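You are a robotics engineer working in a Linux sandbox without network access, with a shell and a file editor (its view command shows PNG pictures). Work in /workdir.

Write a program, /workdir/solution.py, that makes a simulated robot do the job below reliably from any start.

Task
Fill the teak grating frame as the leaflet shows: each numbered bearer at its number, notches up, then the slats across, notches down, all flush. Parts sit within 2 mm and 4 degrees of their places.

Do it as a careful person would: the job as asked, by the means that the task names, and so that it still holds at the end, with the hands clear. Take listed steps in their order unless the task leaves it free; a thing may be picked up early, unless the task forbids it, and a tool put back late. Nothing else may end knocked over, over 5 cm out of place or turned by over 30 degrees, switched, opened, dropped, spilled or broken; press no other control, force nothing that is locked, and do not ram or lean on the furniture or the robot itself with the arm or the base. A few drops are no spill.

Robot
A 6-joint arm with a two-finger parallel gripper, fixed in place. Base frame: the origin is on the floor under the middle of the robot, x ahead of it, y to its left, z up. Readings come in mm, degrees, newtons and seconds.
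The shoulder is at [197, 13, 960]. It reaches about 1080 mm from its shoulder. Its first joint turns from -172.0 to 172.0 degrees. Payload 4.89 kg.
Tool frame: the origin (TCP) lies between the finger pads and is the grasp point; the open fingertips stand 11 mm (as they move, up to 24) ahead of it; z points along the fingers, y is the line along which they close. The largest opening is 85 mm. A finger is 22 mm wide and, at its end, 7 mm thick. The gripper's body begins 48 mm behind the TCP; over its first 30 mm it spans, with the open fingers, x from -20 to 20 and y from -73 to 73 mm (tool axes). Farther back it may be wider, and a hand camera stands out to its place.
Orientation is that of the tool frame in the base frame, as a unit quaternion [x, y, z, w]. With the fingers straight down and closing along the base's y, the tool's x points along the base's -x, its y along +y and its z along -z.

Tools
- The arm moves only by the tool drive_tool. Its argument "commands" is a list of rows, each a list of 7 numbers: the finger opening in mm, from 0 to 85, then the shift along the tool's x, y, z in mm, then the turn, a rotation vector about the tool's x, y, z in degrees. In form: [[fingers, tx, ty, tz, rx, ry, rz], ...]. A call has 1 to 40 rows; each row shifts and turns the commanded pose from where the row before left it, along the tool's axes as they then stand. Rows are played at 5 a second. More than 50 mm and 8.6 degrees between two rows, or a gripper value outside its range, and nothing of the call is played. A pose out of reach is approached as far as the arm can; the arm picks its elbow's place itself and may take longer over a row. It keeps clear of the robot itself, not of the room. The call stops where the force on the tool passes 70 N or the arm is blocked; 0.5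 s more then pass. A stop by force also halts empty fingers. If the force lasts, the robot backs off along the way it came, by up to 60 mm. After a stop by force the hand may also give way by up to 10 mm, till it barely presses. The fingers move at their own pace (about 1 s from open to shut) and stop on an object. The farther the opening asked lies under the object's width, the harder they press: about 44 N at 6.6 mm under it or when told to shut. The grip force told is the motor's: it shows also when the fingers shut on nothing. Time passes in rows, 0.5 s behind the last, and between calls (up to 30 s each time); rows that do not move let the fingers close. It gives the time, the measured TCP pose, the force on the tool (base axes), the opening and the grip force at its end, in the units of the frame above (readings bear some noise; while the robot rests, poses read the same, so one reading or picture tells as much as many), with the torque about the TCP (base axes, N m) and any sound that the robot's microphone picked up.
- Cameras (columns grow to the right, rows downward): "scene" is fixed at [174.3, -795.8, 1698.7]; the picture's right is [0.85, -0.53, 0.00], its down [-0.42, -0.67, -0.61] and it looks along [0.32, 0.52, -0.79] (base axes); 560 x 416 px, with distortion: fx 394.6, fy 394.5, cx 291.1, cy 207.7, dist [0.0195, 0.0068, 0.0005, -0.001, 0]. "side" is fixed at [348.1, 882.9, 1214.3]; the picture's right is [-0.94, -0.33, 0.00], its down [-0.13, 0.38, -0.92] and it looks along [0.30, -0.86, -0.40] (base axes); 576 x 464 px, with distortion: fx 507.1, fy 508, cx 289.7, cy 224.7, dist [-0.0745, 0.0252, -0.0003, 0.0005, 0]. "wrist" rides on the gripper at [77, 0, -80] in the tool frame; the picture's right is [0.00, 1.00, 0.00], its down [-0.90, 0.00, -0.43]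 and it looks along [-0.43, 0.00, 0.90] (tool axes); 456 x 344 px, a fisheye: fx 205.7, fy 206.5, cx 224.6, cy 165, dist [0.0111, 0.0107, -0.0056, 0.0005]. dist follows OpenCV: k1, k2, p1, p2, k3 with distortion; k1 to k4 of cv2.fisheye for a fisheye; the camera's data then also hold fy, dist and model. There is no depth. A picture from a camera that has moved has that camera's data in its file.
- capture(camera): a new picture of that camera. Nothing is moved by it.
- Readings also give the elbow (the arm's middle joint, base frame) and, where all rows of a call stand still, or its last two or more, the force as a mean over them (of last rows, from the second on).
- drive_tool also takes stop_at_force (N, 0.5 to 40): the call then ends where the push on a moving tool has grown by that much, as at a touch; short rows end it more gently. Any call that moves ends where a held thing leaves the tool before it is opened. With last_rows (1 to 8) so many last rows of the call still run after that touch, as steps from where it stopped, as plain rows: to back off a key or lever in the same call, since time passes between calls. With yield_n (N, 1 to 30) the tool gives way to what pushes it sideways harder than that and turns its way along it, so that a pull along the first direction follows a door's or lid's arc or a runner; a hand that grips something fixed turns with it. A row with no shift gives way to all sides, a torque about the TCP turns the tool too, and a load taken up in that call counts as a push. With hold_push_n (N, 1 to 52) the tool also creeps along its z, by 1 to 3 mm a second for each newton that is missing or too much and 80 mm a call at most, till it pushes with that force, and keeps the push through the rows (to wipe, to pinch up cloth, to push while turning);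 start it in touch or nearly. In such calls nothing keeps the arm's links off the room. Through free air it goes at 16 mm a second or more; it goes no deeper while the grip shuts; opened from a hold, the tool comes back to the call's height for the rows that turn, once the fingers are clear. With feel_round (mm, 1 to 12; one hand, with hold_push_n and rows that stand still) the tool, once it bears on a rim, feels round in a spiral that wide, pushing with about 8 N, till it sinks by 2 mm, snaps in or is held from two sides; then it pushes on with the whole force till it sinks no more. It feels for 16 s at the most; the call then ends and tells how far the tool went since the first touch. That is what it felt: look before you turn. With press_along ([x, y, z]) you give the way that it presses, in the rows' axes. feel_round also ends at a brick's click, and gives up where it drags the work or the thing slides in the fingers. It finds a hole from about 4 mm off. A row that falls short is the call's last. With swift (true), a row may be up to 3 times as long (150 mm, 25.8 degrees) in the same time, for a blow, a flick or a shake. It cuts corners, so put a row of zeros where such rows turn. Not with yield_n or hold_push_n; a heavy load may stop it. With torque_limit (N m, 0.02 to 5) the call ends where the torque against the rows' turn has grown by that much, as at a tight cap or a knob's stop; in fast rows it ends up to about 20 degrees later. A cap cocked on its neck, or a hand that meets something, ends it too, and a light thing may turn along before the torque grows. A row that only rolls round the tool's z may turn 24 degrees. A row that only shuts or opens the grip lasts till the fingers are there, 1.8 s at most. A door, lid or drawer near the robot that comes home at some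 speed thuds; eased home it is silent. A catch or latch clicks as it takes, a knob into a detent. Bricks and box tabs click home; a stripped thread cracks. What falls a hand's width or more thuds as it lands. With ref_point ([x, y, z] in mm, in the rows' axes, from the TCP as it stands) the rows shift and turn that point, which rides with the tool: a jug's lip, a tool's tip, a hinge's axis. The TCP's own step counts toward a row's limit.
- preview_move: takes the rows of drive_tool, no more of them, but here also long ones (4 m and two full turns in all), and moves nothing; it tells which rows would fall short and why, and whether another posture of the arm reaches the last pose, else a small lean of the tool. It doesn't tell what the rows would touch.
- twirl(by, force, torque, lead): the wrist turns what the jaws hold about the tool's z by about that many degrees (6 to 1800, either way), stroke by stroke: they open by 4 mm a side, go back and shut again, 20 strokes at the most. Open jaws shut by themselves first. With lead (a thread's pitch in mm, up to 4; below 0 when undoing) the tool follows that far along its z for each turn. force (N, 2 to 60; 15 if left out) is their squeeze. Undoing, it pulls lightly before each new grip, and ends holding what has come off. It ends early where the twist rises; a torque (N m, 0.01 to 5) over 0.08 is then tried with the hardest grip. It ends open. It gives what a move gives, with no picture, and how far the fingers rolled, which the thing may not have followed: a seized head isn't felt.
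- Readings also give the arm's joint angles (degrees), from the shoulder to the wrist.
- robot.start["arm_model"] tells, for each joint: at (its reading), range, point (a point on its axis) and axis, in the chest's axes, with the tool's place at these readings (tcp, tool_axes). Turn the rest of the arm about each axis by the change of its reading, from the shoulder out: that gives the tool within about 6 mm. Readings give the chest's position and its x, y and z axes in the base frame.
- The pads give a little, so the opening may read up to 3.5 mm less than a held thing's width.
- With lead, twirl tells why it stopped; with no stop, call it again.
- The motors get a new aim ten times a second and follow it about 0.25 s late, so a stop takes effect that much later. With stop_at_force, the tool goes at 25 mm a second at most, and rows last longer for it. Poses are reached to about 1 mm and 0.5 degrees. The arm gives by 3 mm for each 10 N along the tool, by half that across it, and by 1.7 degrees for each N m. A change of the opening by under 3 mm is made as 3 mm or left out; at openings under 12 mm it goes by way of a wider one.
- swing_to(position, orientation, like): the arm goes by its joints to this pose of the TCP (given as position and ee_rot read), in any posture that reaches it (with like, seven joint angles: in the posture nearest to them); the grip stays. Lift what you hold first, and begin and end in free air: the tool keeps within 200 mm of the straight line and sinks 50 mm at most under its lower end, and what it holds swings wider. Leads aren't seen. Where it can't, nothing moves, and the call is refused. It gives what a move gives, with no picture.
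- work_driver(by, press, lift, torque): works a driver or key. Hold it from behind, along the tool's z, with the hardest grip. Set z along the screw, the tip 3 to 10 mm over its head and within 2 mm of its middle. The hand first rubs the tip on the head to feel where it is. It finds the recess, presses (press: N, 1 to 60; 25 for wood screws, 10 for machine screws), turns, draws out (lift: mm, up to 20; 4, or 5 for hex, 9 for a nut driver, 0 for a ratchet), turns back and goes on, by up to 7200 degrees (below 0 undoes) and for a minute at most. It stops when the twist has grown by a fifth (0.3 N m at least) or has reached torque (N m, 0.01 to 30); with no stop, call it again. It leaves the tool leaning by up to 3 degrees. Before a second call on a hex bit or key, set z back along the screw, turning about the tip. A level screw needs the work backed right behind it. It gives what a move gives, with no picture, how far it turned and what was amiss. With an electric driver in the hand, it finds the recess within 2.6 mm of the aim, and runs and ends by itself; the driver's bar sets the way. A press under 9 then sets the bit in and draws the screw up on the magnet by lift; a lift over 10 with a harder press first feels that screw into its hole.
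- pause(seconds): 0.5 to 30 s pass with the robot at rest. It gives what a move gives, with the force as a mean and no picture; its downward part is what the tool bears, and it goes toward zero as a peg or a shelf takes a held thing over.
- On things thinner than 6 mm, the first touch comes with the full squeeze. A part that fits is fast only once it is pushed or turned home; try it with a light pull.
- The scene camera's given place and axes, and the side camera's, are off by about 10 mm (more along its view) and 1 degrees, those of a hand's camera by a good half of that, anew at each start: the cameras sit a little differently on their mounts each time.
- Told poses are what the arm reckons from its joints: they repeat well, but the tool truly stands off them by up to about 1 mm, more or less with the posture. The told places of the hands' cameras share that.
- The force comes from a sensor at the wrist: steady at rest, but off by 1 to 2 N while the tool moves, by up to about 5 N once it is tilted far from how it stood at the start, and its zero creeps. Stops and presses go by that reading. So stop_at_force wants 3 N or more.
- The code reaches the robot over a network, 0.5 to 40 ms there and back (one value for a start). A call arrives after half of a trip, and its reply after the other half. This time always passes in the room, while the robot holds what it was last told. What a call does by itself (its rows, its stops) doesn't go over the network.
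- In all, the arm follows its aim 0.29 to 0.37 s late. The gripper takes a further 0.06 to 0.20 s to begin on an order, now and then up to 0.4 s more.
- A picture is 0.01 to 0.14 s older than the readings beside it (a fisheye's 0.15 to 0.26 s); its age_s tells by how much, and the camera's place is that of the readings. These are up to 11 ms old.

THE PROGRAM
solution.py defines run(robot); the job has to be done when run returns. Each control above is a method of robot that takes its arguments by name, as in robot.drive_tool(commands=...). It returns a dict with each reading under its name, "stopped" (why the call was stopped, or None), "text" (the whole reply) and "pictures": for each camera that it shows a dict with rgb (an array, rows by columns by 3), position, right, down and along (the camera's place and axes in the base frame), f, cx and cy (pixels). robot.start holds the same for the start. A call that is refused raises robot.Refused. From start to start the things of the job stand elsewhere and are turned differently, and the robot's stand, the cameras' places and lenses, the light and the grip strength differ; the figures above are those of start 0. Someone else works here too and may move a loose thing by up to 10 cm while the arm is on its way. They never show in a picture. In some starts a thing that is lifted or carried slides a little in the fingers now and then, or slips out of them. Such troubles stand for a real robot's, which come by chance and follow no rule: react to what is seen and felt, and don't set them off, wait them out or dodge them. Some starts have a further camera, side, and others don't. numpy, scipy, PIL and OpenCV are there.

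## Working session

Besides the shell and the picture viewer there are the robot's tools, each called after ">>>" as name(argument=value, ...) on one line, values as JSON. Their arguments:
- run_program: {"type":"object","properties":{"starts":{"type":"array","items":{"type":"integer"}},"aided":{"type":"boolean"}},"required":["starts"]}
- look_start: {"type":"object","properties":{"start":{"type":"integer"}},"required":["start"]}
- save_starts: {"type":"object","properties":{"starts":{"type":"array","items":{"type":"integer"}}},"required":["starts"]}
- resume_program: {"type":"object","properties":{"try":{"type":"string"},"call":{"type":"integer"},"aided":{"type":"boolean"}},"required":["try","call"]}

Start 0 reads:
time_s: 0.0
position: [232.0, -390.0, 1045.3]
ee_rot: [0.0, 1.0, -0.002, -0.001]
force: [0.0, 0.0, 0.0]
moment: [0.0, 0.0, 0.0]
width: 85.1
grasp_force: 0.0
joint angles: [-84.4, -10.4, 0.0, 113.9, 103.6, 90.2, -84.4]
elbow: [58.9, 77.0, 1378.0]
chest position: [0.0, -0.1, 960.2]
chest axes: [[1.0, 0.0, 0.0], [0.0, 1.0, 0.0], [0.0, 0.0, 1.0]]
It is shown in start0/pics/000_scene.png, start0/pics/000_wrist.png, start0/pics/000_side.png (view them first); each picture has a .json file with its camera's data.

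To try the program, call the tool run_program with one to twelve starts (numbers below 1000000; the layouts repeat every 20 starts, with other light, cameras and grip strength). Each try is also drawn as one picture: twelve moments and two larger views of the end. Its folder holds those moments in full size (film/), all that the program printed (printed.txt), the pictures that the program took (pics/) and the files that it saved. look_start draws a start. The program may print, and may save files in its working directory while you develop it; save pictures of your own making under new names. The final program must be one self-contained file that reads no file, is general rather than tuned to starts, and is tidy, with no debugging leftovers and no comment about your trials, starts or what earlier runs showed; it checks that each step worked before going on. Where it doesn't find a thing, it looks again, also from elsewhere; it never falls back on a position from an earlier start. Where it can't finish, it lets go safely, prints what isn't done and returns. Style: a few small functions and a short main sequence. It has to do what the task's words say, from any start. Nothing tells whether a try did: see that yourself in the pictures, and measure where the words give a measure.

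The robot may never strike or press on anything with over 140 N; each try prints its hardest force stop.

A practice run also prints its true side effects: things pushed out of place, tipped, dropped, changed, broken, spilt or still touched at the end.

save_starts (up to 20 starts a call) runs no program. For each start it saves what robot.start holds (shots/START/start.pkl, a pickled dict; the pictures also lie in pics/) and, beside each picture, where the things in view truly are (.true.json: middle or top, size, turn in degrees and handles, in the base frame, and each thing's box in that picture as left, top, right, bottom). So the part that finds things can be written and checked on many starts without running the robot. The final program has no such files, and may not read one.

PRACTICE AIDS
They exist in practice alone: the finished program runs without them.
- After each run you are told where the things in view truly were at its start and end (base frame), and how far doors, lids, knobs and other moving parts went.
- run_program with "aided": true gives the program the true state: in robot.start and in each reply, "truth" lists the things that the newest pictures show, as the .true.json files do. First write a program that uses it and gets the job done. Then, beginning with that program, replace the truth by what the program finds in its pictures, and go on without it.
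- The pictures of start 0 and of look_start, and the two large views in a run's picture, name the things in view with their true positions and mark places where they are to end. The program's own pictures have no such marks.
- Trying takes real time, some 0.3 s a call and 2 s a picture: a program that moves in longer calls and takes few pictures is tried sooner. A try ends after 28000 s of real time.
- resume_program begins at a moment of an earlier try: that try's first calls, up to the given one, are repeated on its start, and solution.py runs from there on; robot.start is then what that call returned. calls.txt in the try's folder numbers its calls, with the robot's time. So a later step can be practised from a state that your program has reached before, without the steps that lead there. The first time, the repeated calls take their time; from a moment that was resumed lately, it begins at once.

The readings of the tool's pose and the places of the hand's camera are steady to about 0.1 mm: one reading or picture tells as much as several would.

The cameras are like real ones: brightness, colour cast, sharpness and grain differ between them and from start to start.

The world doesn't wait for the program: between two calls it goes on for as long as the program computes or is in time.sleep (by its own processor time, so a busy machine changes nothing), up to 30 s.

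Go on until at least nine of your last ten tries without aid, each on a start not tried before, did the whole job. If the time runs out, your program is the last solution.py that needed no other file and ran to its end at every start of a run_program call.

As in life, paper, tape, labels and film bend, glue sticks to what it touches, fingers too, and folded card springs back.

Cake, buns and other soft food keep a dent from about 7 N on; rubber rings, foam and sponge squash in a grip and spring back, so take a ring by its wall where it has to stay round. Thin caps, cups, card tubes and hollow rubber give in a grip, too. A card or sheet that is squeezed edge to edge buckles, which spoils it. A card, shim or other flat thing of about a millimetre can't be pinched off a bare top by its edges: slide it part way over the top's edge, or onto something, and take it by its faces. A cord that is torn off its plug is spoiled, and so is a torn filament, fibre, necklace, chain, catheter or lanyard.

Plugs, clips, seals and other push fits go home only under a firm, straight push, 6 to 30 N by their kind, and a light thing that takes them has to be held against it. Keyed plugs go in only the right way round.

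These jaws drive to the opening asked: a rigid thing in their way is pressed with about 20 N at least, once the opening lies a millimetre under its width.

```bash
cd /workdir; ls -laR . | head -50; cat start0/pics/*.json
```

```text
.:
total 16
drwxr-xr-x  4 agent agent 4096 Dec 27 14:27 .
drwxr-xr-x 22 root  root  4096 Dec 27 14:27 ..
drwxr-xr-x  2 agent agent 4096 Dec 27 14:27 pics
drwxr-xr-x  3 agent agent 4096 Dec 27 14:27 start0

./pics:
total 8
drwxr-xr-x 2 agent agent 4096 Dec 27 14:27 .
drwxr-xr-x 4 agent agent 4096 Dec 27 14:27 ..

./start0:
total 12
drwxr-xr-x 3 agent agent 4096 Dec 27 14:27 .
drwxr-xr-x 4 agent agent 4096 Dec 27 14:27 ..
drwxr-xr-x 2 agent agent 4096 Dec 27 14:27 pics

./start0/pics:
total 972
drwxr-xr-x 2 agent agent   4096 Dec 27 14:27 .
drwxr-xr-x 3 agent agent   4096 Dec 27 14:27 ..
-rw-r--r-- 1 agent agent    272 Jan  1  1970 000_scene.json
-rw-r--r-- 1 agent agent 366230 Jan  1  1970 000_scene.png
-rw-r--r-- 1 agent agent    275 Jan  1  1970 000_side.json
-rw-r--r-- 1 agent agent 375329 Jan  1  1970 000_side.png
-rw-r--r-- 1 agent agent    271 Jan  1  1970 000_wrist.json
-rw-r--r-- 1 agent agent 228857 Jan  1  1970 000_wrist.png
{"position": [174.3, -795.8, 1698.7], "right": [0.848, -0.5301, 0.0], "down": [-0.4189, -0.6701, -0.6128], "along": [0.3248, 0.5196, -0.7902], "f": 394.6, "cx": 291.1, "cy": 207.7, "fy": 394.5, "dist": [0.0195, 0.0068, 0.0005, -0.001, 0], "model": "radial", "age_s": 0.11}{"position": [348.1, 882.9, 1214.3], "right": [-0.9433, -0.3321, 0.0], "down": [-0.1329, 0.3774, -0.9165], "along": [0.3043, -0.8645, -0.4001], "f": 507.1, "cx": 289.7, "cy": 224.7, "fy": 508.0, "dist": [-0.0745, 0.0252, -0.0003, 0.0005, 0], "model": "radial", "age_s": 0.08}{"position": [154.4, -389.5, 1125.6], "right": [-0.0008, 1.0, -0.0035],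 "down": [0.9039, 0.0022, 0.4278], "along": [0.4278, -0.0027, -0.9039], "f": 205.7, "cx": 224.6, "cy": 165.0, "fy": 206.5, "dist": [0.0111, 0.0107, -0.0056, 0.0005], "model": "fisheye", "age_s": 0.23}
```

View /workdir/start0/pics/000_scene.png

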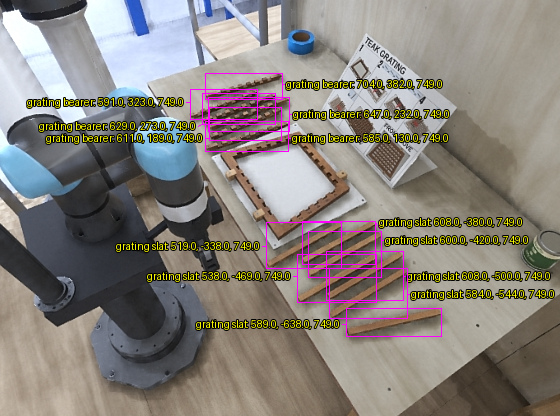

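View /workdir/start0/pics/000_wrist.png

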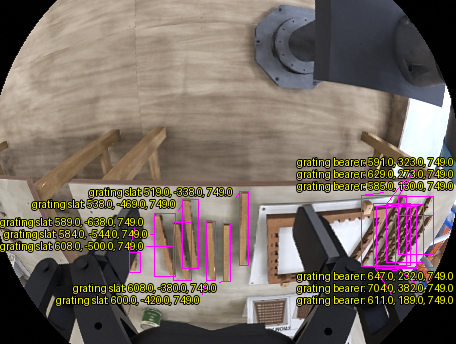

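View /workdir/start0/pics/000_side.png

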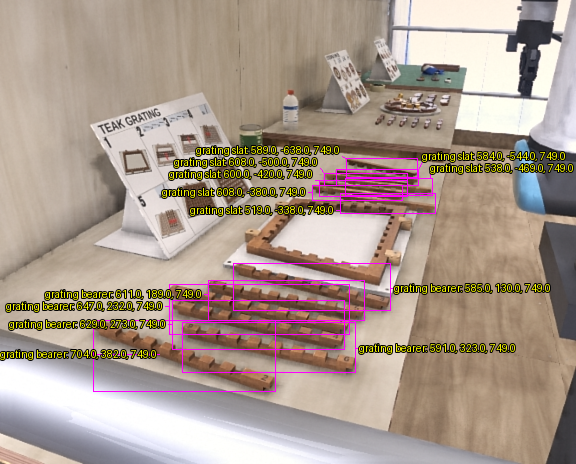

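>>> save_starts(starts=[0,1,2,3,4,5,6,7,8,9,10,11,12,13,14,15,16,17,18,19])

```text
shots/0: start.pkl, pics/000_scene.true.json, pics/000_wrist.true.json, pics/000_side.true.json
shots/1: start.pkl, pics/000_scene.true.json, pics/000_wrist.true.json, pics/000_side.true.json
shots/2: start.pkl, pics/000_scene.true.json, pics/000_wrist.true.json, pics/000_side.true.json
shots/3: start.pkl, pics/000_scene.true.json, pics/000_wrist.true.json, pics/000_side.true.json
shots/4: start.pkl, pics/000_scene.true.json, pics/000_wrist.true.json, pics/000_side.true.json
shots/5: start.pkl, pics/000_scene.true.json, pics/000_wrist.true.json, pics/000_side.true.json
shots/6: start.pkl, pics/000_scene.true.json, pics/000_wrist.true.json, pics/000_side.true.json
shots/7: start.pkl, pics/000_scene.true.json, pics/000_wrist.true.json, pics/000_side.true.json
shots/8: start.pkl, pics/000_scene.true.json, pics/000_wrist.true.json, pics/000_side.true.json
shots/9: start.pkl, pics/000_scene.true.json, pics/000_wrist.true.json, pics/000_side.true.json
shots/10: start.pkl, pics/000_scene.true.json, pics/000_wrist.true.json, pics/000_side.true.json
shots/11: start.pkl, pics/000_scene.true.json, pics/000_wrist.true.json, pics/000_side.true.json
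shots/12: start.pkl, pics/000_scene.true.json, pics/000_wrist.true.json, pics/000_side.true.json
shots/13: start.pkl, pics/000_scene.true.json, pics/000_wrist.true.json, pics/000_side.true.json
shots/14: start.pkl, pics/000_scene.true.json, pics/000_wrist.true.json, pics/000_side.true.json
shots/15: start.pkl, pics/000_scene.true.json, pics/000_wrist.true.json, pics/000_side.true.json
shots/16: start.pkl, pics/000_scene.true.json, pics/000_wrist.true.json, pics/000_side.true.json
shots/17: start.pkl, pics/000_scene.true.json, pics/000_wrist.true.json, pics/000_side.true.json
shots/18: start.pkl, pics/000_scene.true.json, pics/000_wrist.true.json, pics/000_side.true.json
shots/19: start.pkl, pics/000_scene.true.json, pics/000_wrist.true.json, pics/000_side.true.json
```

```bash
cd /workdir; nproc; free -g; python3 -c "
import sys, numpy, scipy, cv2, PIL; print(sys.version, numpy.__version__, scipy.__version__, cv2.__version__, PIL.__version__)"; pip list 2>/dev/null | head -50
```

```text
2
               total        used        free      shared  buff/cache   available
Mem:               3           0           3           0           0           3
Swap:              0           0           0
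3.13.15 (main, Aug  5 2026, 12:25:43) [GCC 15.3.0] 2.3.5 1.16.1 4.12.0 12.3.0
```

```bash
cd /workdir; ls shots/0 shots/0/pics; cat shots/0/pics/000_scene.true.json; python3 -c "
import pickle
d=pickle.load(open('shots/0/start.pkl','rb'))
for k,v in d.items():
    if k=='pictures':
        for c,p in v.items(): print(c,{a:(b if a!='rgb' else b.shape) for a,b in p.items()})
    else: print(k,v)
"
```

```text
shots/0:
pics
start.pkl

shots/0/pics:
000_scene.json
000_scene.png
000_scene.true.json
000_side.json
000_side.png
000_side.true.json
000_wrist.json
000_wrist.png
000_wrist.true.json
{"time_s": 0.0, "things": [{"name": "grating bearer", "centre": [647.0, 232.0, 749.0], "size": [320.0, 15.0, 18.0], "yaw": -1.0, "tilt": 0, "foot_top_z": [740.0, 758.0], "box": [208, 97, 289, 131]}, {"name": "grating bearer", "centre": [704.0, 382.0, 749.0], "size": [309.0, 15.0, 18.0], "yaw": 174.0, "tilt": 0, "foot_top_z": [740.0, 758.0], "box": [205, 73, 282, 99]}, {"name": "grating bearer", "centre": [585.0, 130.0, 749.0], "size": [299.0, 15.0, 18.0], "yaw": -6.0, "tilt": 0, "foot_top_z": [740.0, 758.0], "box": [205, 121, 288, 151]}, {"name": "grating bearer", "centre": [629.0, 273.0, 749.0], "size": [289.0, 15.0, 18.0], "yaw": 0.0, "tilt": 0, "foot_top_z": [740.0, 758.0], "box": [202, 93, 275, 124]}, {"name": "grating bearer", "centre": [611.0, 189.0, 749.0], "size": [279.0, 15.0, 18.0], "yaw": 1.0, "tilt": 0, "foot_top_z": [740.0, 758.0], "box": [209, 107, 281, 140]}, {"name": "grating bearer", "centre": [591.0, 323.0, 749.0], "size": [268.0, 15.0, 18.0], "yaw": 1.0, "tilt": 0, "foot_top_z": [740.0, 758.0], "box": [190, 89, 257, 119]}, {"name": "grating slat", "centre": [519.0, -338.0, 749.0], "size": [242.0, 15.0, 18.0], "yaw": 1.0, "tilt": 0, "foot_top_z": [740.0, 758.0], "box":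 [266, 222, 341, 268]}, {"name": "grating slat", "centre": [608.0, -380.0, 749.0], "size": [242.0, 15.0, 18.0], "yaw": 0.0, "tilt": 0, "foot_top_z": [740.0, 758.0], "box": [302, 221, 375, 264]}, {"name": "grating slat", "centre": [600.0, -420.0, 749.0], "size": [242.0, 15.0, 18.0], "yaw": 0.0, "tilt": 0, "foot_top_z": [740.0, 758.0], "box": [308, 231, 381, 277]}, {"name": "grating slat", "centre": [538.0, -469.0, 749.0], "size": [242.0, 15.0, 18.0], "yaw": 0.0, "tilt": 0, "foot_top_z": [740.0, 758.0], "box": [297, 254, 376, 302]}, {"name": "grating slat", "centre": [608.0, -500.0, 749.0], "size": [242.0, 15.0, 18.0], "yaw": 0.0, "tilt": 0, "foot_top_z": [740.0, 758.0], "box": [326, 251, 403, 300]}, {"name": "grating slat", "centre": [584.0, -544.0, 749.0], "size": [242.0, 15.0, 18.0], "yaw": 0.0, "tilt": 0, "foot_top_z": [740.0, 758.0], "box": [329, 268, 407, 318]}, {"name": "grating slat", "centre": [589.0, -638.0, 749.0], "size": [242.0, 15.0, 18.0], "yaw": 161.0, "tilt": 0, "foot_top_z": [740.0, 758.0], "box": [346, 308, 441, 336]}]}stopped None
text time_s: 0.0
position: [232.0, -390.0, 1045.3]
ee_rot: [0.0, 1.0, -0.002, -0.001]
force: [0.0, 0.0, 0.0]
moment: [0.0, 0.0, 0.0]
width: 85.1
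grasp_force: 0.0
joint angles: [-84.4, -10.4, 0.0, 113.9, 103.6, 90.2, -84.4]
elbow: [58.9, 77.0, 1378.0]
chest position: [0.0, -0.1, 960.2]
chest axes: [[1.0, 0.0, 0.0], [0.0, 1.0, 0.0], [0.0, 0.0, 1.0]]
time_s 0.0
position [232.0, -390.0, 1045.3]
ee_rot [0.0, 1.0, -0.002, -0.001]
force [0.0, 0.0, 0.0]
moment [0.0, 0.0, 0.0]
width 85.1
grasp_force 0.0
joint angles [-84.4, -10.4, 0.0, 113.9, 103.6, 90.2, -84.4]
elbow [58.9, 77.0, 1378.0]
chest position [0.0, -0.1, 960.2]
chest axes [[1.0, 0.0, 0.0], [0.0, 1.0, 0.0], [0.0, 0.0, 1.0]]
scene {'position': array([ 174.3, -795.8, 1698.7]), 'right': array([ 0.848 , -0.5301,  0.    ]), 'down': array([-0.4189, -0.6701, -0.6128]), 'along': array([ 0.3248,  0.5196, -0.7902]), 'f': 394.6, 'cx': 291.1, 'cy': 207.7, 'fy': 394.5, 'dist': array([ 0.0195,  0.0068,  0.0005, -0.001 ,  0.    ]), 'model': 'radial', 'age_s': 0.11, 'rgb': (416, 560, 3)}
wrist {'position': array([ 154.4, -389.5, 1125.6]), 'right': array([-8.0e-04,  1.0e+00, -3.5e-03]), 'down': array([0.9039, 0.0022, 0.4278]), 'along': array([ 0.4278, -0.0027, -0.9039]), 'f': 205.7, 'cx': 224.6, 'cy': 165.0, 'fy': 206.5, 'dist': array([ 0.0111,  0.0107, -0.0056,  0.0005]), 'model': 'fisheye', 'age_s': 0.23, 'rgb': (344, 456, 3)}
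side {'position': array([ 348.1,  882.9, 1214.3]), 'right': array([-0.9433, -0.3321,  0.    ]), 'down': array([-0.1329,  0.3774, -0.9165]), 'along': array([ 0.3043, -0.8645, -0.4001]), 'f': 507.1, 'cx': 289.7, 'cy': 224.7, 'fy': 508.0, 'dist': array([-0.0745,  0.0252, -0.0003,  0.0005,  0.    ]), 'model': 'radial', 'age_s': 0.08, 'rgb': (464, 576, 3)}
arm_model {'at': [-84.43, -10.45, 0.0, 113.87, 103.62, 90.17, -84.42], 'range': [[-170.0, 170.0], [-95.0, 112.0], [0.0, 0.0], [2.0, 164.0], [-66.0, 273.0], [-170.0, 170.0], [-175.0, 175.0]], 'point': [[60.0, 0.0, 0.0], [197.3, 13.4, 0.0], [197.3, 13.4, 0.0], [59.5, 77.4, 418.0], [96.5, -302.1, 326.9], [222.9, -289.8, 326.9], [232.3, -389.7, 227.3]], 'axis': [[0.0, 0.0, 1.0], [0.9953, 0.097, 0.0], [0.0, 0.0, 0.0], [0.9953, 0.097, 0.0], [-0.9953, -0.097, 0.0], [-0.097, 0.9953, -0.0034], [-0.0026, -0.0036, -1.0]], 'slides': [False, False, False, False, False, False, False], 'tcp': [231.9, -390.2, 85.2], 'tool_axes': [[-1.0, 0.0003, 0.0026], [0.0003, 1.0, -0.0037], [-0.0026, -0.0036, -1.0]]}
```

```bash
cd /workdir; mkdir -p v; cat > mk.py <<'E'
import pickle,numpy as np,cv2
ims=[]
for s in range(20):
    d=pickle.load(open(f'shots/{s}/start.pkl','rb'))
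    print(s,d['position'],d['ee_rot'],{c:(p['rgb'].shape,p['position'],p['f']) for c,p in d['pictures'].items()})
    im=cv2.resize(d['pictures']['scene']['rgb'][:,:,::-1],(560,416)).copy()
    cv2.putText(im,str(s),(5,25),0,0.8,(0,0,255),2)
    ims.append(im)
for k in range(0,20,9):
    L=ims[k:k+9]
    while len(L)<9: L.append(np.zeros_like(ims[0]))
    cv2.imwrite(f'v/sc{k}.png',np.vstack([np.hstack(L[i:i+3]) for i in (0,3,6)]))
E
python3 mk.py
```

```text
0 [232.0, -390.0, 1045.3] [0.0, 1.0, -0.002, -0.001] {'scene': ((416, 560, 3), array([ 174.3, -795.8, 1698.7]), 394.6), 'wrist': ((344, 456, 3), array([ 154.4, -389.5, 1125.6]), 205.7), 'side': ((464, 576, 3), array([ 348.1,  882.9, 1214.3]), 507.1)}
1 [478.8, -144.2, 1050.4] [0.0, 1.0, 0.0, 0.0] {'scene': ((416, 560, 3), array([ 479.5, -764.6, 1677.4]), 375.5), 'wrist': ((344, 456, 3), array([ 401.7, -143.9, 1130.7]), 205.7), 'side': ((464, 576, 3), array([ 169.4, -958.7, 1070.1]), 495.4)}
2 [447.7, -82.5, 1017.6] [0.0, 1.0, 0.0, 0.0] {'scene': ((416, 560, 3), array([ 134.3,  878. , 1831.5]), 561.7), 'wrist': ((344, 456, 3), array([ 370.9,  -82.1, 1097.8]), 205.7), 'side': ((464, 576, 3), array([ 125.7, -746.4, 1093.6]), 503.8)}
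3 [557.9, 56.8, 1082.5] [0.0, 1.0, 0.0, 0.001] {'scene': ((416, 560, 3), array([  43.6, -644.7, 1507. ]), 491.1), 'wrist': ((344, 456, 3), array([ 481.5,   56.5, 1162.9]), 205.7), 'side': ((464, 576, 3), array([-213.8, 1017.5, 1469. ]), 585.9)}
4 [396.3, -368.5, 1022.4] [0.001, 1.0, 0.001, 0.0] {'scene': ((416, 560, 3), array([-228.7,  766.5, 1709.8]), 563.8), 'wrist': ((344, 456, 3), array([ 318.8, -368.7, 1102.7]), 205.7), 'side': ((464, 576, 3), array([ 547.9, -927.9, 1291.7]), 448.5)}
5 [505.9, -313.4, 1082.4] [0.001, 1.0, 0.0, 0.0] {'scene': ((416, 560, 3), array([ 148.4,  636. , 1515.4]), 453.9), 'wrist': ((344, 456, 3), array([ 428.5, -313.4, 1162.6]), 205.7), 'side': ((464, 576, 3), array([ -118.8, -1162.2,  1456.7]), 585.9)}
6 [406.9, -189.4, 1040.6] [0.001, 1.0, 0.0, -0.001] {'scene': ((416, 560, 3), array([  83. ,  882. , 1734.9]), 563.8), 'wrist': ((344, 456, 3), array([ 330.1, -188.4, 1120.9]), 205.7), 'side': ((464, 576, 3), array([  168. , -1453.4,  1189.2]), 585.9)}
7 [516.0, 220.2, 1014.9] [0.0, 1.0, 0.001, 0.001] {'scene': ((416, 560, 3), array([ 258.5, -457.5, 1692.7]), 466.8), 'wrist': ((344, 456, 3), array([ 439. ,  219.8, 1094.7]), 205.7), 'side': ((464, 576, 3), array([ 376. ,  968.8, 1156.2]), 482.7)}
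8 [483.8, 318.1, 1013.1] [0.0, 1.0, 0.0, 0.0] {'scene': ((416, 560, 3), array([  95.9, -720.4, 2070.6]), 518.3), 'wrist': ((344, 456, 3), array([ 406.3,  318.5, 1093.5]), 205.7), 'side': ((464, 576, 3), array([-124.6,  565.9, 1317.2]), 461.4)}
9 [616.2, -3.6, 1031.6] [0.0, 1.0, 0.0, 0.0] {'scene': ((416, 560, 3), array([   38.2, -1049. ,  1812.5]), 563.8), 'wrist': ((344, 456, 3), array([ 539.1,   -4.1, 1111.8]), 205.7), 'side': ((464, 576, 3), array([-144.5, -754.7, 1275.5]), 422.5)}
10 [375.3, 264.9, 1041.6] [0.0, 1.0, 0.0, -0.001] {'scene': ((416, 560, 3), array([ 419.2, -850.9, 1616.1]), 360.1), 'wrist': ((344, 456, 3), array([ 299.2,  265.3, 1121.9]), 205.7), 'side': ((464, 576, 3), array([  -25.7, -1200.8,  1432.6]), 585.9)}
11 [518.4, 212.1, 1013.5] [0.001, 1.0, 0.0, 0.0] {'scene': ((416, 560, 3), array([ 247. , -582.6, 1638.6]), 384.8), 'wrist': ((344, 456, 3), array([ 437.8,  212.7, 1091.8]), 205.7), 'side': ((464, 576, 3), array([ -114.6, -1087.3,  1160.9]), 585.9)}
12 [495.7, 219.2, 1084.6] [-0.001, 1.0, 0.0, 0.002] {'scene': ((416, 560, 3), array([ 252. , -938.4, 1446.9]), 405.3), 'wrist': ((344, 456, 3), array([ 418.4,  219.6, 1164.3]), 205.7), 'side': ((464, 576, 3), array([  61. ,  818.5, 1292.5]), 457.2)}
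13 [418.3, 172.5, 1066.4] [0.0, 1.0, 0.0, 0.001] {'scene': ((416, 560, 3), array([ 561.9, -956.5, 1433.2]), 391.8), 'wrist': ((344, 456, 3), array([ 342.2,  172.6, 1146.5]), 205.7), 'side': ((464, 576, 3), array([ 128.4,  771.2, 1125.6]), 458.3)}
14 [494.6, -135.8, 1076.9] [0.0, 1.0, 0.0, 0.0] {'scene': ((416, 560, 3), array([ 667.8,  989.4, 1455. ]), 383.6), 'wrist': ((344, 456, 3), array([ 416.9, -136.2, 1157.1]), 205.7), 'side': ((464, 576, 3), array([-112.2, -441.8, 1217.7]), 407.3)}
15 [446.0, 260.0, 1006.8] [0.0, 1.0, 0.0, 0.0] {'scene': ((416, 560, 3), array([  -32. , -1363.9,  2004.5]), 563.8), 'wrist': ((344, 456, 3), array([ 368.3,  259.9, 1087. ]), 205.7), 'side': ((464, 576, 3), array([  622.5, -1093.2,  1190.9]), 493.2)}
16 [565.4, -96.9, 1036.8] [0.0, 1.0, 0.0, 0.0] {'scene': ((416, 560, 3), array([ 252. ,  868.2, 1471.6]), 476.2), 'wrist': ((344, 456, 3), array([ 488.3,  -97.4, 1116.8]), 205.7), 'side': ((464, 576, 3), array([ 168.8, -833.5, 1185.9]), 542.7)}
17 [625.0, -46.5, 996.4] [0.0, 1.0, 0.0, 0.0] {'scene': ((416, 560, 3), array([  -61.1, -1149.6,  1645.9]), 563.8), 'wrist': ((344, 456, 3), array([ 547.7,  -46. , 1076.4]), 205.7), 'side': ((464, 576, 3), array([ 200.7,  782.1, 1210. ]), 495.2)}
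18 [551.2, 151.1, 1019.7] [0.001, 1.0, 0.0, 0.0] {'scene': ((416, 560, 3), array([   73. , -1146.6,  2108.7]), 563.8), 'wrist': ((344, 456, 3), array([ 474.9,  151.3, 1099.9]), 205.7), 'side': ((464, 576, 3), array([  554.2, -1253.8,  1388.4]), 585.9)}
19 [389.4, -244.8, 1026.8] [0.0, 1.0, 0.0, 0.0] {'scene': ((416, 560, 3), array([ 225.1,  579.6, 1701.5]), 411.5), 'wrist': ((344, 456, 3), array([ 312.1, -245.1, 1106.8]), 205.7), 'side': ((464, 576, 3), array([ -20.4, 1135.6, 1407.5]), 585.9)}
```

View /workdir/v/sc0.png

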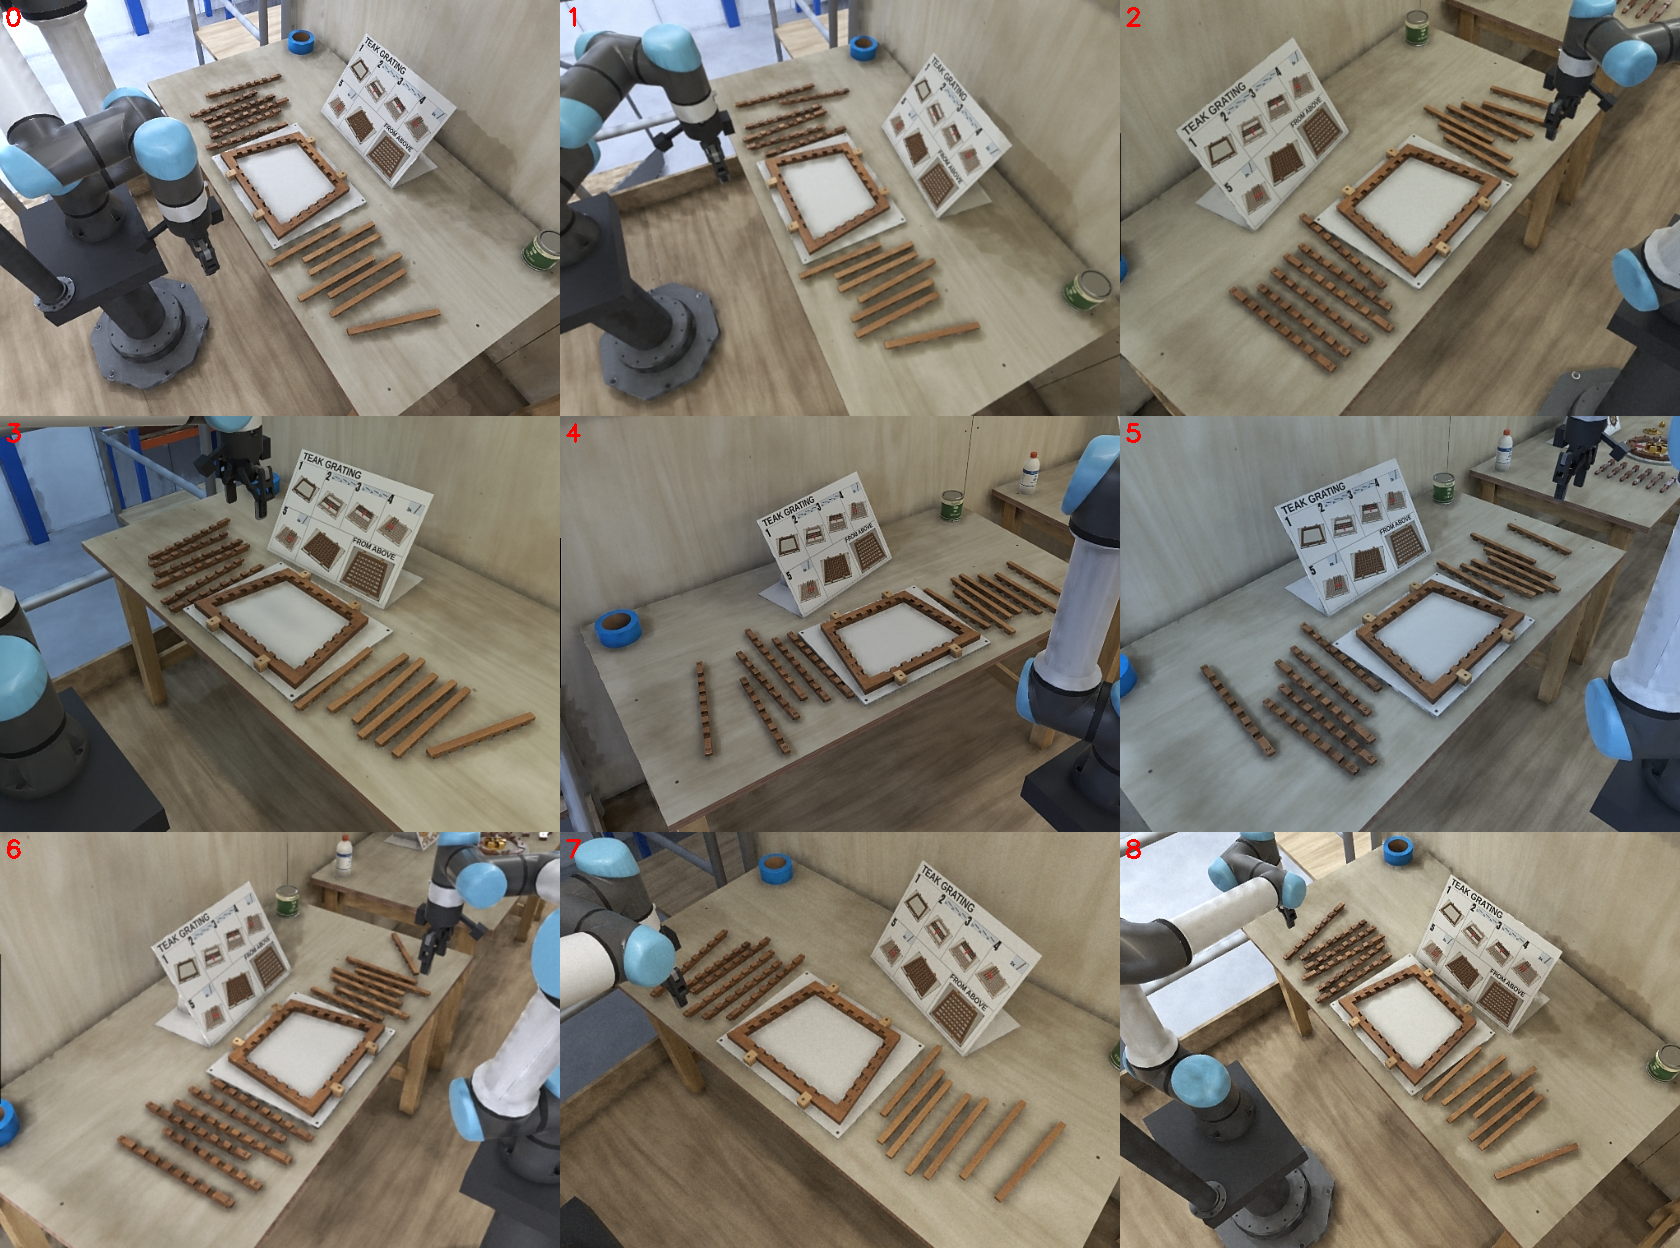

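View /workdir/v/sc9.png

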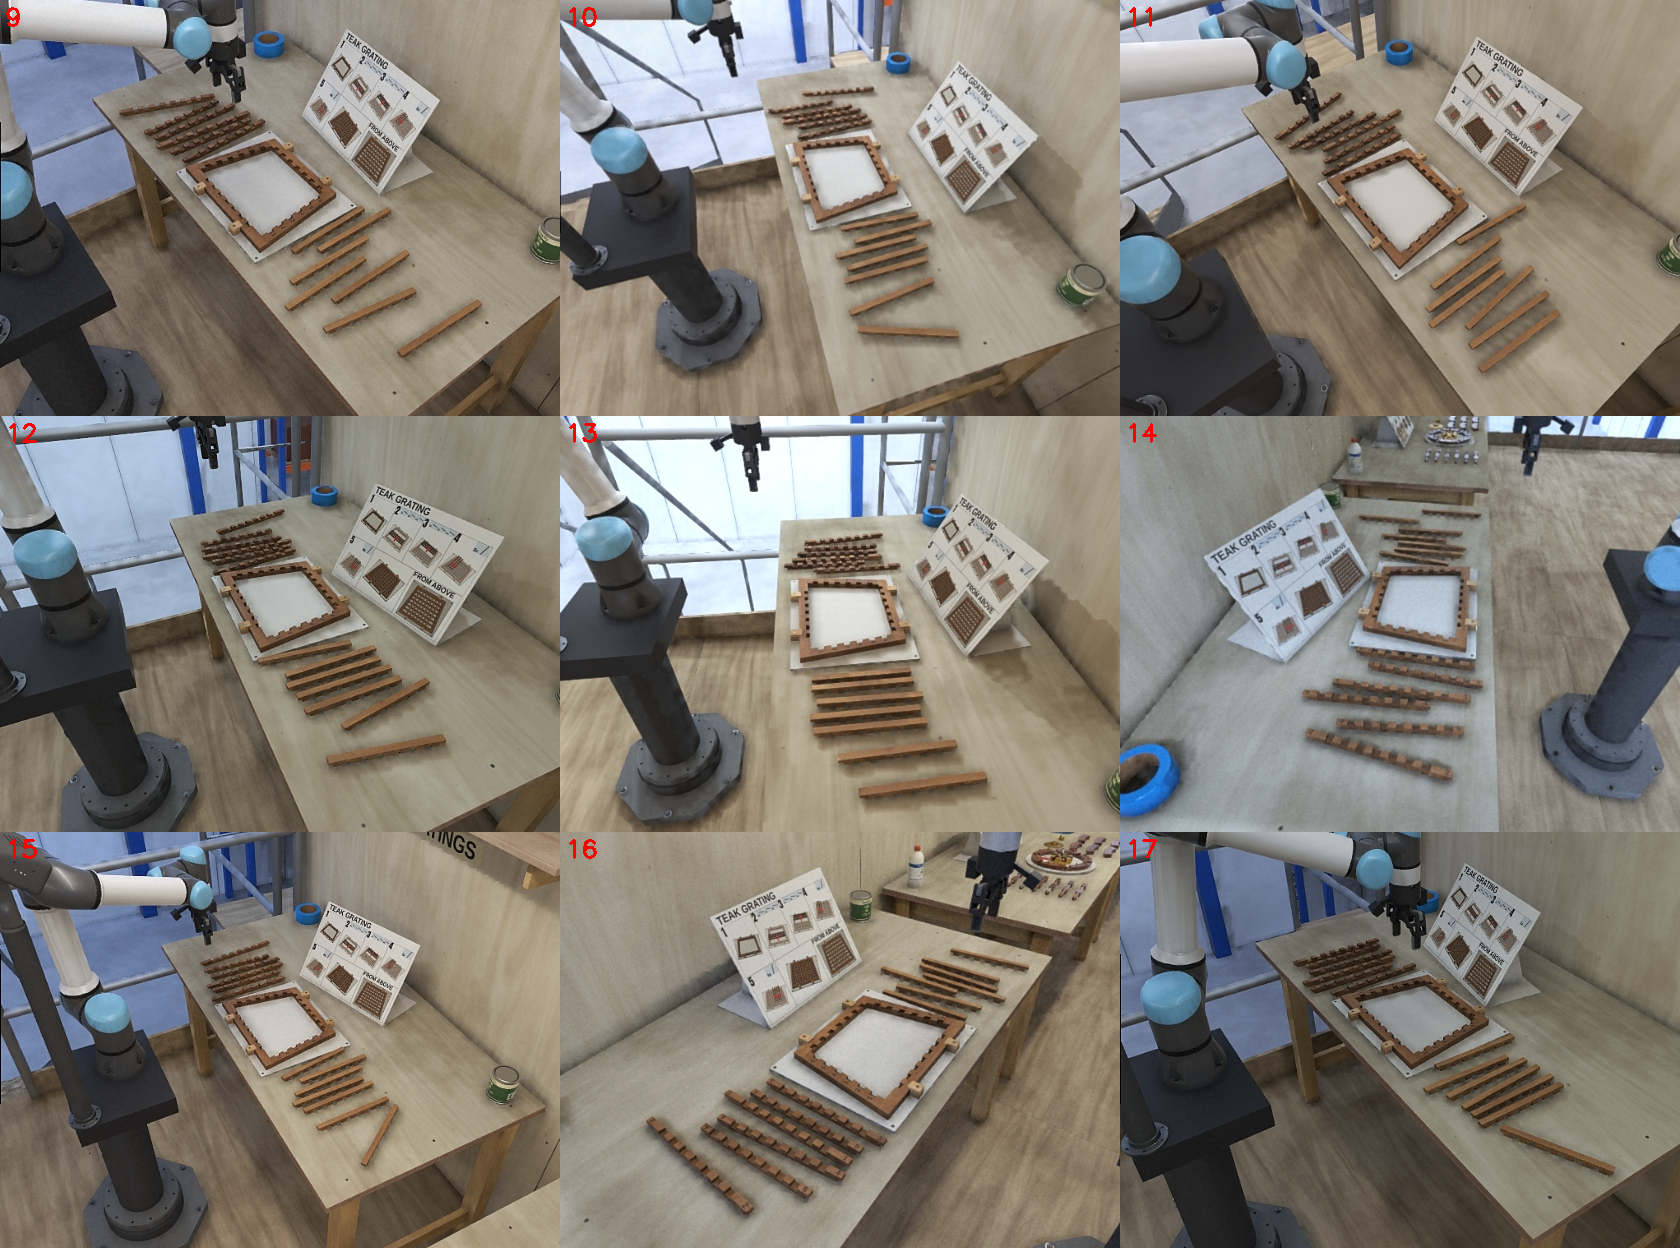

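```bash
cd /workdir; cat > tr.py <<'E'
import json,glob
for s in range(20):
    T={}
    for f in glob.glob(f'shots/{s}/pics/*.true.json'):
        for t in json.load(open(f))['things']:
            T[(t['name'],tuple(t['centre']))]=t
    print('start',s)
    B=[t for t in T.values() if 'bearer' in t['name']]
    S=[t for t in T.values() if 'slat' in t['name']]
    O=[t for t in T.values() if t not in B and t not in S]
    print('  B',B[0]['size'][1:],B[0]['foot_top_z'],' '.join(f"({t['centre'][0]:.0f},{t['centre'][1]:.0f} L{t['size'][0]:.0f} y{t['yaw']:.0f} t{t['tilt']})" for t in B))
    print('  S',S[0]['size'],' '.join(f"({t['centre'][0]:.0f},{t['centre'][1]:.0f} y{t['yaw']:.0f} t{t['tilt']})" for t in S))
    if O: print('  O',O)
E
python3 tr.py
```

```text
start 0
  B [15.0, 18.0] [740.0, 758.0] (647,232 L320 y-1 t0) (704,382 L309 y174 t0) (585,130 L299 y-6 t0) (629,273 L289 y0 t0) (611,189 L279 y1 t0) (591,323 L268 y1 t0)
  S [242.0, 15.0, 18.0] (519,-338 y1 t0) (608,-380 y0 t0) (600,-420 y0 t0) (538,-469 y0 t0) (608,-500 y0 t0) (584,-544 y0 t0) (589,-638 y161 t0)
start 1
  B [15.0, 18.0] [740.0, 758.0] (737,225 L320 y4 t0) (760,394 L309 y-2 t0) (773,123 L299 y1 t0) (747,271 L289 y-1 t0) (719,169 L279 y-3 t0) (892,327 L268 y-9 t0)
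  S [242.0, 15.0, 18.0] (685,-339 y-1 t0) (769,-378 y0 t0) (762,-413 y1 t0) (795,-457 y3 t0) (758,-500 y0 t0) (750,-537 y1 t0) (798,-620 y-14 t0)
start 2
  B [15.0, 18.0] [740.0, 758.0] (680,424 L320 y0 t0) (712,563 L309 y0 t0) (749,331 L299 y-7 t0) (690,473 L289 y-1 t0) (695,383 L279 y-1 t0) (691,520 L268 y-1 t0)
  S [242.0, 15.0, 18.0] (664,-141 y-3 t0) (708,-180 y0 t0) (785,-213 y-1 t0) (735,-259 y0 t0) (708,-300 y0 t0) (661,-359 y10 t0) (683,-438 y11 t0)
start 3
  B [15.0, 18.0] [740.0, 758.0] (639,382 L320 y-1 t0) (696,531 L309 y7 t0) (609,267 L299 y0 t0) (655,422 L289 y-2 t0) (599,319 L279 y6 t0) (658,481 L268 y0 t0)
  S [242.0, 15.0, 18.0] (600,-170 y4 t0) (645,-228 y-1 t0) (661,-271 y4 t0) (642,-310 y0 t0) (655,-346 y-1 t0) (659,-380 y0 t0) (700,-461 y160 t0)
start 4
  B [15.0, 18.0] [740.0, 758.0] (789,367 L320 y0 t0) (748,574 L309 y162 t0) (722,273 L299 y2 t0) (731,418 L289 y3 t0) (735,322 L279 y0 t0) (645,468 L268 y-4 t0)
  S [242.0, 15.0, 18.0] (704,-176 y7 t0) (649,-230 y0 t0) (703,-270 y1 t0) (703,-307 y2 t0) (670,-354 y2 t0) (645,-403 y2 t0) (673,-480 y1 t0)
start 5
  B [15.0, 18.0] [740.0, 758.0] (703,283 L320 y-2 t0) (822,416 L309 y173 t0) (774,170 L299 y-5 t0) (652,319 L289 y0 t0) (734,236 L279 y-4 t0) (652,359 L268 y-178 t0)
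  S [242.0, 15.0, 18.0] (721,-284 y-4 t0) (660,-333 y3 t0) (650,-370 y0 t0) (620,-412 y-3 t0) (658,-450 y0 t0) (741,-490 y-3 t0) (686,-619 y-6 t0)
start 6
  B [15.0, 18.0] [740.0, 758.0] (647,273 L320 y1 t0) (681,423 L309 y-179 t0) (629,184 L299 y-4 t0) (711,314 L289 y-179 t0) (667,227 L279 y-1 t0) (637,356 L268 y-1 t0)
  S [242.0, 15.0, 18.0] (657,-282 y-3 t0) (602,-327 y-1 t0) (642,-373 y-3 t0) (657,-414 y0 t0) (595,-453 y3 t0) (650,-490 y0 t0) (630,-623 y-47 t0)
start 7
  B [15.0, 18.0] [740.0, 758.0] (747,378 L320 y1 t0) (726,527 L309 y10 t0) (802,292 L299 y4 t0) (794,429 L289 y0 t0) (752,333 L279 y0 t0) (752,462 L268 y0 t0)
  S [242.0, 15.0, 18.0] (813,-190 y2 t0) (758,-230 y0 t0) (745,-262 y1 t0) (741,-315 y1 t0) (758,-350 y0 t0) (806,-412 y-3 t0) (813,-497 y174 t0)
start 8
  B [15.0, 18.0] [740.0, 758.0] (635,279 L320 y-4 t0) (627,437 L309 y16 t0) (611,187 L299 y0 t0) (652,319 L289 y0 t0) (630,229 L279 y4 t0) (652,362 L268 y0 t0)
  S [242.0, 15.0, 18.0] (623,-275 y6 t0) (658,-330 y0 t0) (634,-378 y0 t0) (699,-415 y0 t0) (647,-455 y0 t0) (650,-490 y0 t0) (621,-610 y-19 t0)
start 9
  B [15.0, 18.0] [740.0, 758.0] (652,222 L320 y-2 t0) (622,407 L309 y162 t0) (676,140 L299 y5 t0) (650,274 L289 y2 t0) (652,183 L279 y0 t0) (628,320 L268 y4 t0)
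  S [242.0, 15.0, 18.0] (701,-328 y3 t0) (755,-368 y0 t0) (641,-408 y0 t0) (590,-457 y2 t0) (688,-505 y1 t0) (622,-576 y-9 t0) (716,-702 y177 t0)
start 10
  B [15.0, 18.0] [740.0, 758.0] (660,333 L320 y-1 t0) (769,487 L309 y-9 t0) (688,239 L299 y4 t0) (648,369 L289 y-1 t0) (692,288 L279 y-1 t0) (592,423 L268 y-1 t0)
  S [242.0, 15.0, 18.0] (697,-237 y-3 t0) (723,-285 y1 t0) (657,-320 y0 t0) (676,-363 y2 t0) (658,-400 y0 t0) (646,-477 y6 t0) (647,-575 y160 t0)
start 11
  B [15.0, 18.0] [740.0, 758.0] (729,321 L320 y-179 t0) (621,502 L309 y15 t0) (668,225 L299 y0 t0) (666,367 L289 y0 t0) (686,271 L279 y1 t0) (619,411 L268 y6 t0)
  S [242.0, 15.0, 18.0] (806,-230 y175 t0) (669,-278 y1 t0) (623,-320 y-1 t0) (604,-354 y180 t0) (670,-400 y4 t0) (647,-455 y-4 t0) (630,-504 y176 t0)
start 12
  B [15.0, 18.0] [740.0, 758.0] (601,271 L320 y-1 t0) (684,478 L309 y-165 t0) (598,185 L299 y7 t0) (593,316 L289 y-4 t0) (602,233 L279 y0 t0) (592,375 L268 y0 t0)
  S [242.0, 15.0, 18.0] (565,-282 y-7 t0) (610,-338 y0 t0) (599,-373 y-1 t0) (608,-408 y-1 t0) (608,-450 y0 t0) (661,-499 y8 t0) (596,-597 y-11 t0)
start 13
  B [15.0, 18.0] [740.0, 758.0] (652,276 L320 y0 t0) (691,428 L309 y7 t0) (712,203 L299 y0 t0) (655,317 L289 y-2 t0) (604,241 L279 y-1 t0) (671,359 L268 y-2 t0)
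  S [242.0, 15.0, 18.0] (660,-300 y0 t0) (658,-330 y0 t0) (669,-375 y-1 t0) (652,-414 y0 t0) (658,-450 y0 t0) (704,-514 y1 t0) (736,-589 y-178 t0)
start 14
  B [15.0, 18.0] [740.0, 758.0] (758,433 L320 y-1 t0) (780,595 L309 y-10 t0) (739,327 L299 y-3 t0) (830,470 L289 y1 t0) (709,377 L279 y-5 t0) (744,528 L268 y4 t0)
  S [242.0, 15.0, 18.0] (804,-131 y-9 t0) (758,-180 y0 t0) (751,-226 y0 t0) (821,-269 y180 t0) (767,-327 y2 t0) (938,-404 y179 t0) (698,-497 y-180 t0)
start 15
  B [15.0, 18.0] [740.0, 758.0] (614,321 L320 y2 t0) (640,485 L309 y-175 t0) (591,236 L299 y1 t0) (634,366 L289 y0 t0) (602,283 L279 y0 t0) (615,411 L268 y-3 t0)
  S [242.0, 15.0, 18.0] (610,-232 y8 t0) (654,-281 y1 t0) (616,-321 y3 t0) (592,-360 y0 t0) (609,-393 y2 t0) (613,-469 y1 t0) (641,-569 y-146 t0)
start 16
  B [15.0, 18.0] [740.0, 758.0] (725,417 L320 y0 t0) (801,574 L309 y173 t0) (687,340 L299 y-1 t0) (702,461 L289 y5 t0) (702,383 L279 y0 t0) (719,509 L268 y0 t0)
  S [242.0, 15.0, 18.0] (695,-117 y2 t0) (680,-172 y7 t0) (767,-219 y0 t0) (644,-257 y1 t0) (679,-296 y-1 t0) (693,-341 y2 t0) (646,-454 y-174 t0)
start 17
  B [15.0, 18.0] [740.0, 758.0] (619,279 L320 y-1 t0) (641,411 L309 y-2 t0) (655,186 L299 y1 t0) (647,322 L289 y-4 t0) (603,234 L279 y-1 t0) (645,371 L268 y-1 t0)
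  S [242.0, 15.0, 18.0] (687,-272 y-2 t0) (616,-329 y-3 t0) (647,-370 y1 t0) (655,-413 y3 t0) (658,-450 y0 t0) (655,-483 y-1 t0) (621,-622 y117 t0)
  O [{'name': 'leaflet', 'centre': [971.0, 75.0, 873.0], 'size': [420.0, 193.0, 265.0], 'yaw': -99.0, 'tilt': 0, 'foot_top_z': [740.0, 1005.0], 'box': [303, 31, 422, 177]}]
start 18
  B [15.0, 18.0] [740.0, 758.0] (720,383 L320 y0 t0) (777,549 L309 y10 t0) (668,274 L299 y4 t0) (702,419 L289 y0 t0) (696,325 L279 y0 t0) (697,481 L268 y1 t0)
  S [242.0, 15.0, 18.0] (669,-186 y2 t0) (738,-234 y-179 t0) (700,-270 y0 t0) (652,-310 y-2 t0) (687,-349 y-3 t0) (694,-398 y-1 t0) (660,-450 y2 t0)
start 19
  B [15.0, 18.0] [740.0, 758.0] (685,378 L320 y-1 t0) (629,555 L309 y-4 t0) (698,286 L299 y5 t0) (637,414 L289 y1 t0) (629,334 L279 y1 t0) (709,503 L268 y3 t0)
  S [242.0, 15.0, 18.0] (604,-188 y1 t0) (717,-224 y-1 t0) (720,-267 y-178 t0) (643,-305 y0 t0) (687,-351 y-1 t0) (658,-398 y1 t0) (609,-543 y-20 t0)
```

>>> look_start(start=7)

```text
time_s: 0.0
position: [516.0, 220.2, 1014.9]
ee_rot: [0.0, 1.0, 0.001, 0.001]
force: [0.0, 0.0, 0.0]
moment: [0.0, 0.0, 0.0]
width: 85.1
grasp_force: 0.0
joint angles: [10.5, 2.3, 0.0, 106.7, 109.2, 90.0, 10.5]
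elbow: [75.9, 9.9, 1384.9]
chest position: [-0.0, 0.0, 960.1]
chest axes: [[1.0, -0.0004, 0.0], [0.0004, 1.0, 0.0], [0.0, 0.0, 1.0]]
pictures: runs/002_start7/pics/000_scene.png, runs/002_start7/pics/000_wrist.png, runs/002_start7/pics/000_side.png
```

```bash
cd /workdir; python3 -c "
import cv2
a=cv2.imread('shots/7/pics/000_scene.png'); b=cv2.imread('shots/16/pics/000_scene.png')
cv2.imwrite('v/a.png',cv2.resize(a[20:330,140:480],None,fx=4,fy=4,interpolation=cv2.INTER_CUBIC))
"; python3 -c "
import pickle,numpy as np
for s in range(20):
    d=pickle.load(open(f'/workdir/shots/{s}/start.pkl','rb'))
    w=d['pictures']['wrist']
    print(s,d['chest position'],d['joint angles'],w['f'],w['fy'],w['cx'],w['cy'],w['dist'],np.round(w['position']-d['position'],1),w['along'])
"
```

```text
0 [0.0, -0.1, 960.2] [-84.4, -10.4, 0.0, 113.9, 103.6, 90.2, -84.4] 205.7 206.5 224.6 165.0 [ 0.0111  0.0107 -0.0056  0.0005] [-77.6   0.5  80.3] [ 0.4278 -0.0027 -0.9039]
1 [0.1, 0.2, 960.1] [-36.7, -8.1, 0.0, 111.1, 103.0, 90.0, -36.7] 205.7 206.5 224.6 165.0 [ 0.0111  0.0107 -0.0056  0.0005] [-77.1   0.3  80.3] [ 4.307e-01  8.000e-04 -9.025e-01]
2 [-0.1, 0.0, 960.1] [-31.8, -13.9, 0.0, 120.6, 106.7, 90.0, -31.7] 205.7 206.5 224.6 165.0 [ 0.0111  0.0107 -0.0056  0.0005] [-76.8   0.4  80.2] [ 0.4293 -0.002  -0.9031]
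3 [-0.1, -0.1, 960.0] [-9.0, -0.6, 0.0, 99.5, 98.9, 90.0, -9.0] 205.7 206.5 224.6 165.0 [ 0.0111  0.0107 -0.0056  0.0005] [-76.4  -0.3  80.4] [ 4.318e-01  8.000e-04 -9.020e-01]
4 [0.1, 0.0, 959.9] [-63.2, 1.0, 0.0, 106.9, 107.8, 90.0, -63.1] 205.7 206.5 224.6 165.0 [ 0.0111  0.0107 -0.0056  0.0005] [-77.5  -0.2  80.3] [ 4.287e-01 -3.000e-04 -9.035e-01]
5 [0.1, -0.0, 959.9] [-49.3, 5.5, 0.0, 93.1, 98.6, 90.0, -49.3] 205.7 206.5 224.6 165.0 [ 0.0111  0.0107 -0.0056  0.0005] [-77.4   0.   80.2] [ 4.308e-01  1.000e-04 -9.025e-01]
6 [0.1, -0.1, 960.0] [-48.4, -15.0, 0.0, 117.9, 102.9, 90.1, -48.3] 205.7 206.5 224.6 165.0 [ 0.0111  0.0107 -0.0056  0.0005] [-76.8   1.   80.3] [ 0.4288 -0.0013 -0.9034]
7 [-0.0, 0.0, 960.1] [10.5, 2.3, 0.0, 106.7, 109.2, 90.0, 10.5] 205.7 206.5 224.6 165.0 [ 0.0111  0.0107 -0.0056  0.0005] [-77.   -0.4  79.8] [ 4.307e-01  9.000e-04 -9.025e-01]
8 [-0.1, -0.1, 959.9] [22.2, 5.7, 0.0, 103.3, 109.0, 89.9, 22.2] 205.7 206.5 224.6 165.0 [ 0.0111  0.0107 -0.0056  0.0005] [-77.5   0.4  80.4] [ 4.290e-01 -7.000e-04 -9.033e-01]
9 [0.1, -0.1, 959.9] [-14.3, 8.5, 0.0, 97.3, 105.7, 90.0, -14.3] 205.7 206.5 224.6 165.0 [ 0.0111  0.0107 -0.0056  0.0005] [-77.1  -0.5  80.2] [ 0.4306  0.0014 -0.9025]
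10 [0.0, -0.1, 959.9] [21.0, -12.5, 0.0, 115.9, 103.4, 90.0, 21.1] 205.7 206.5 224.6 165.0 [ 0.0111  0.0107 -0.0056  0.0005] [-76.1   0.4  80.3] [ 0.4284  0.     -0.9036]
11 [0.0, -0.0, 960.0] [9.5, 2.3, 0.0, 106.9, 109.2, 90.0, 9.5] 205.7 206.5 224.6 165.0 [ 0.0111  0.0107 -0.0056  0.0005] [-80.6   0.6  78.3] [ 4.305e-01  7.000e-04 -9.026e-01]
12 [-0.1, -0.1, 960.0] [10.7, -2.6, 0.0, 101.2, 98.7, 90.0, 10.6] 205.7 206.5 224.6 165.0 [ 0.0111  0.0107 -0.0056  0.0005] [-77.3   0.4  79.7] [ 4.338e-01  6.000e-04 -9.011e-01]
13 [0.1, -0.1, 960.0] [6.0, -15.4, 0.0, 114.4, 99.0, 90.0, 6.0] 205.7 206.5 224.6 165.0 [ 0.0111  0.0107 -0.0056  0.0005] [-76.1   0.1  80.1] [ 4.303e-01 -9.000e-04 -9.026e-01]
14 [0.0, -0.0, 959.9] [-34.5, -7.0, 0.0, 106.2, 99.2, 90.0, -34.5] 205.7 206.5 224.6 165.0 [ 0.0111  0.0107 -0.0056  0.0005] [-77.7  -0.4  80.2] [ 0.4316  0.001  -0.902 ]
15 [0.1, 0.0, 960.2] [17.2, -3.0, 0.0, 113.2, 110.3, 90.0, 17.2] 205.7 206.5 224.6 165.0 [ 0.0111  0.0107 -0.0056  0.0005] [-77.7  -0.1  80.2] [ 0.4301  0.0013 -0.9028]
16 [0.1, 0.1, 960.1] [-25.9, 2.6, 0.0, 103.1, 105.7, 90.0, -25.9] 205.7 206.5 224.6 165.0 [ 0.0111  0.0107 -0.0056  0.0005] [-77.1  -0.5  80. ] [ 4.307e-01 -1.000e-04 -9.025e-01]
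17 [0.0, -0.1, 960.3] [-18.4, 11.4, 0.0, 99.3, 110.7, 90.0, -18.4] 205.7 206.5 224.6 165.0 [ 0.0111  0.0107 -0.0056  0.0005] [-77.3   0.5  80. ] [ 4.309e-01  7.000e-04 -9.024e-01]
18 [-0.0, 0.0, 959.9] [2.0, 3.2, 0.0, 105.0, 108.2, 90.0, 2.1] 205.7 206.5 224.6 165.0 [ 0.0111  0.0107 -0.0056  0.0005] [-76.3   0.2  80.2] [ 4.298e-01  3.000e-04 -9.029e-01]
19 [0.1, -0.1, 959.9] [-55.7, -12.2, 0.0, 117.9, 105.8, 90.0, -55.7] 205.7 206.5 224.6 165.0 [ 0.0111  0.0107 -0.0056  0.0005] [-77.3  -0.3  80. ] [ 0.4294  0.0011 -0.9031]
```

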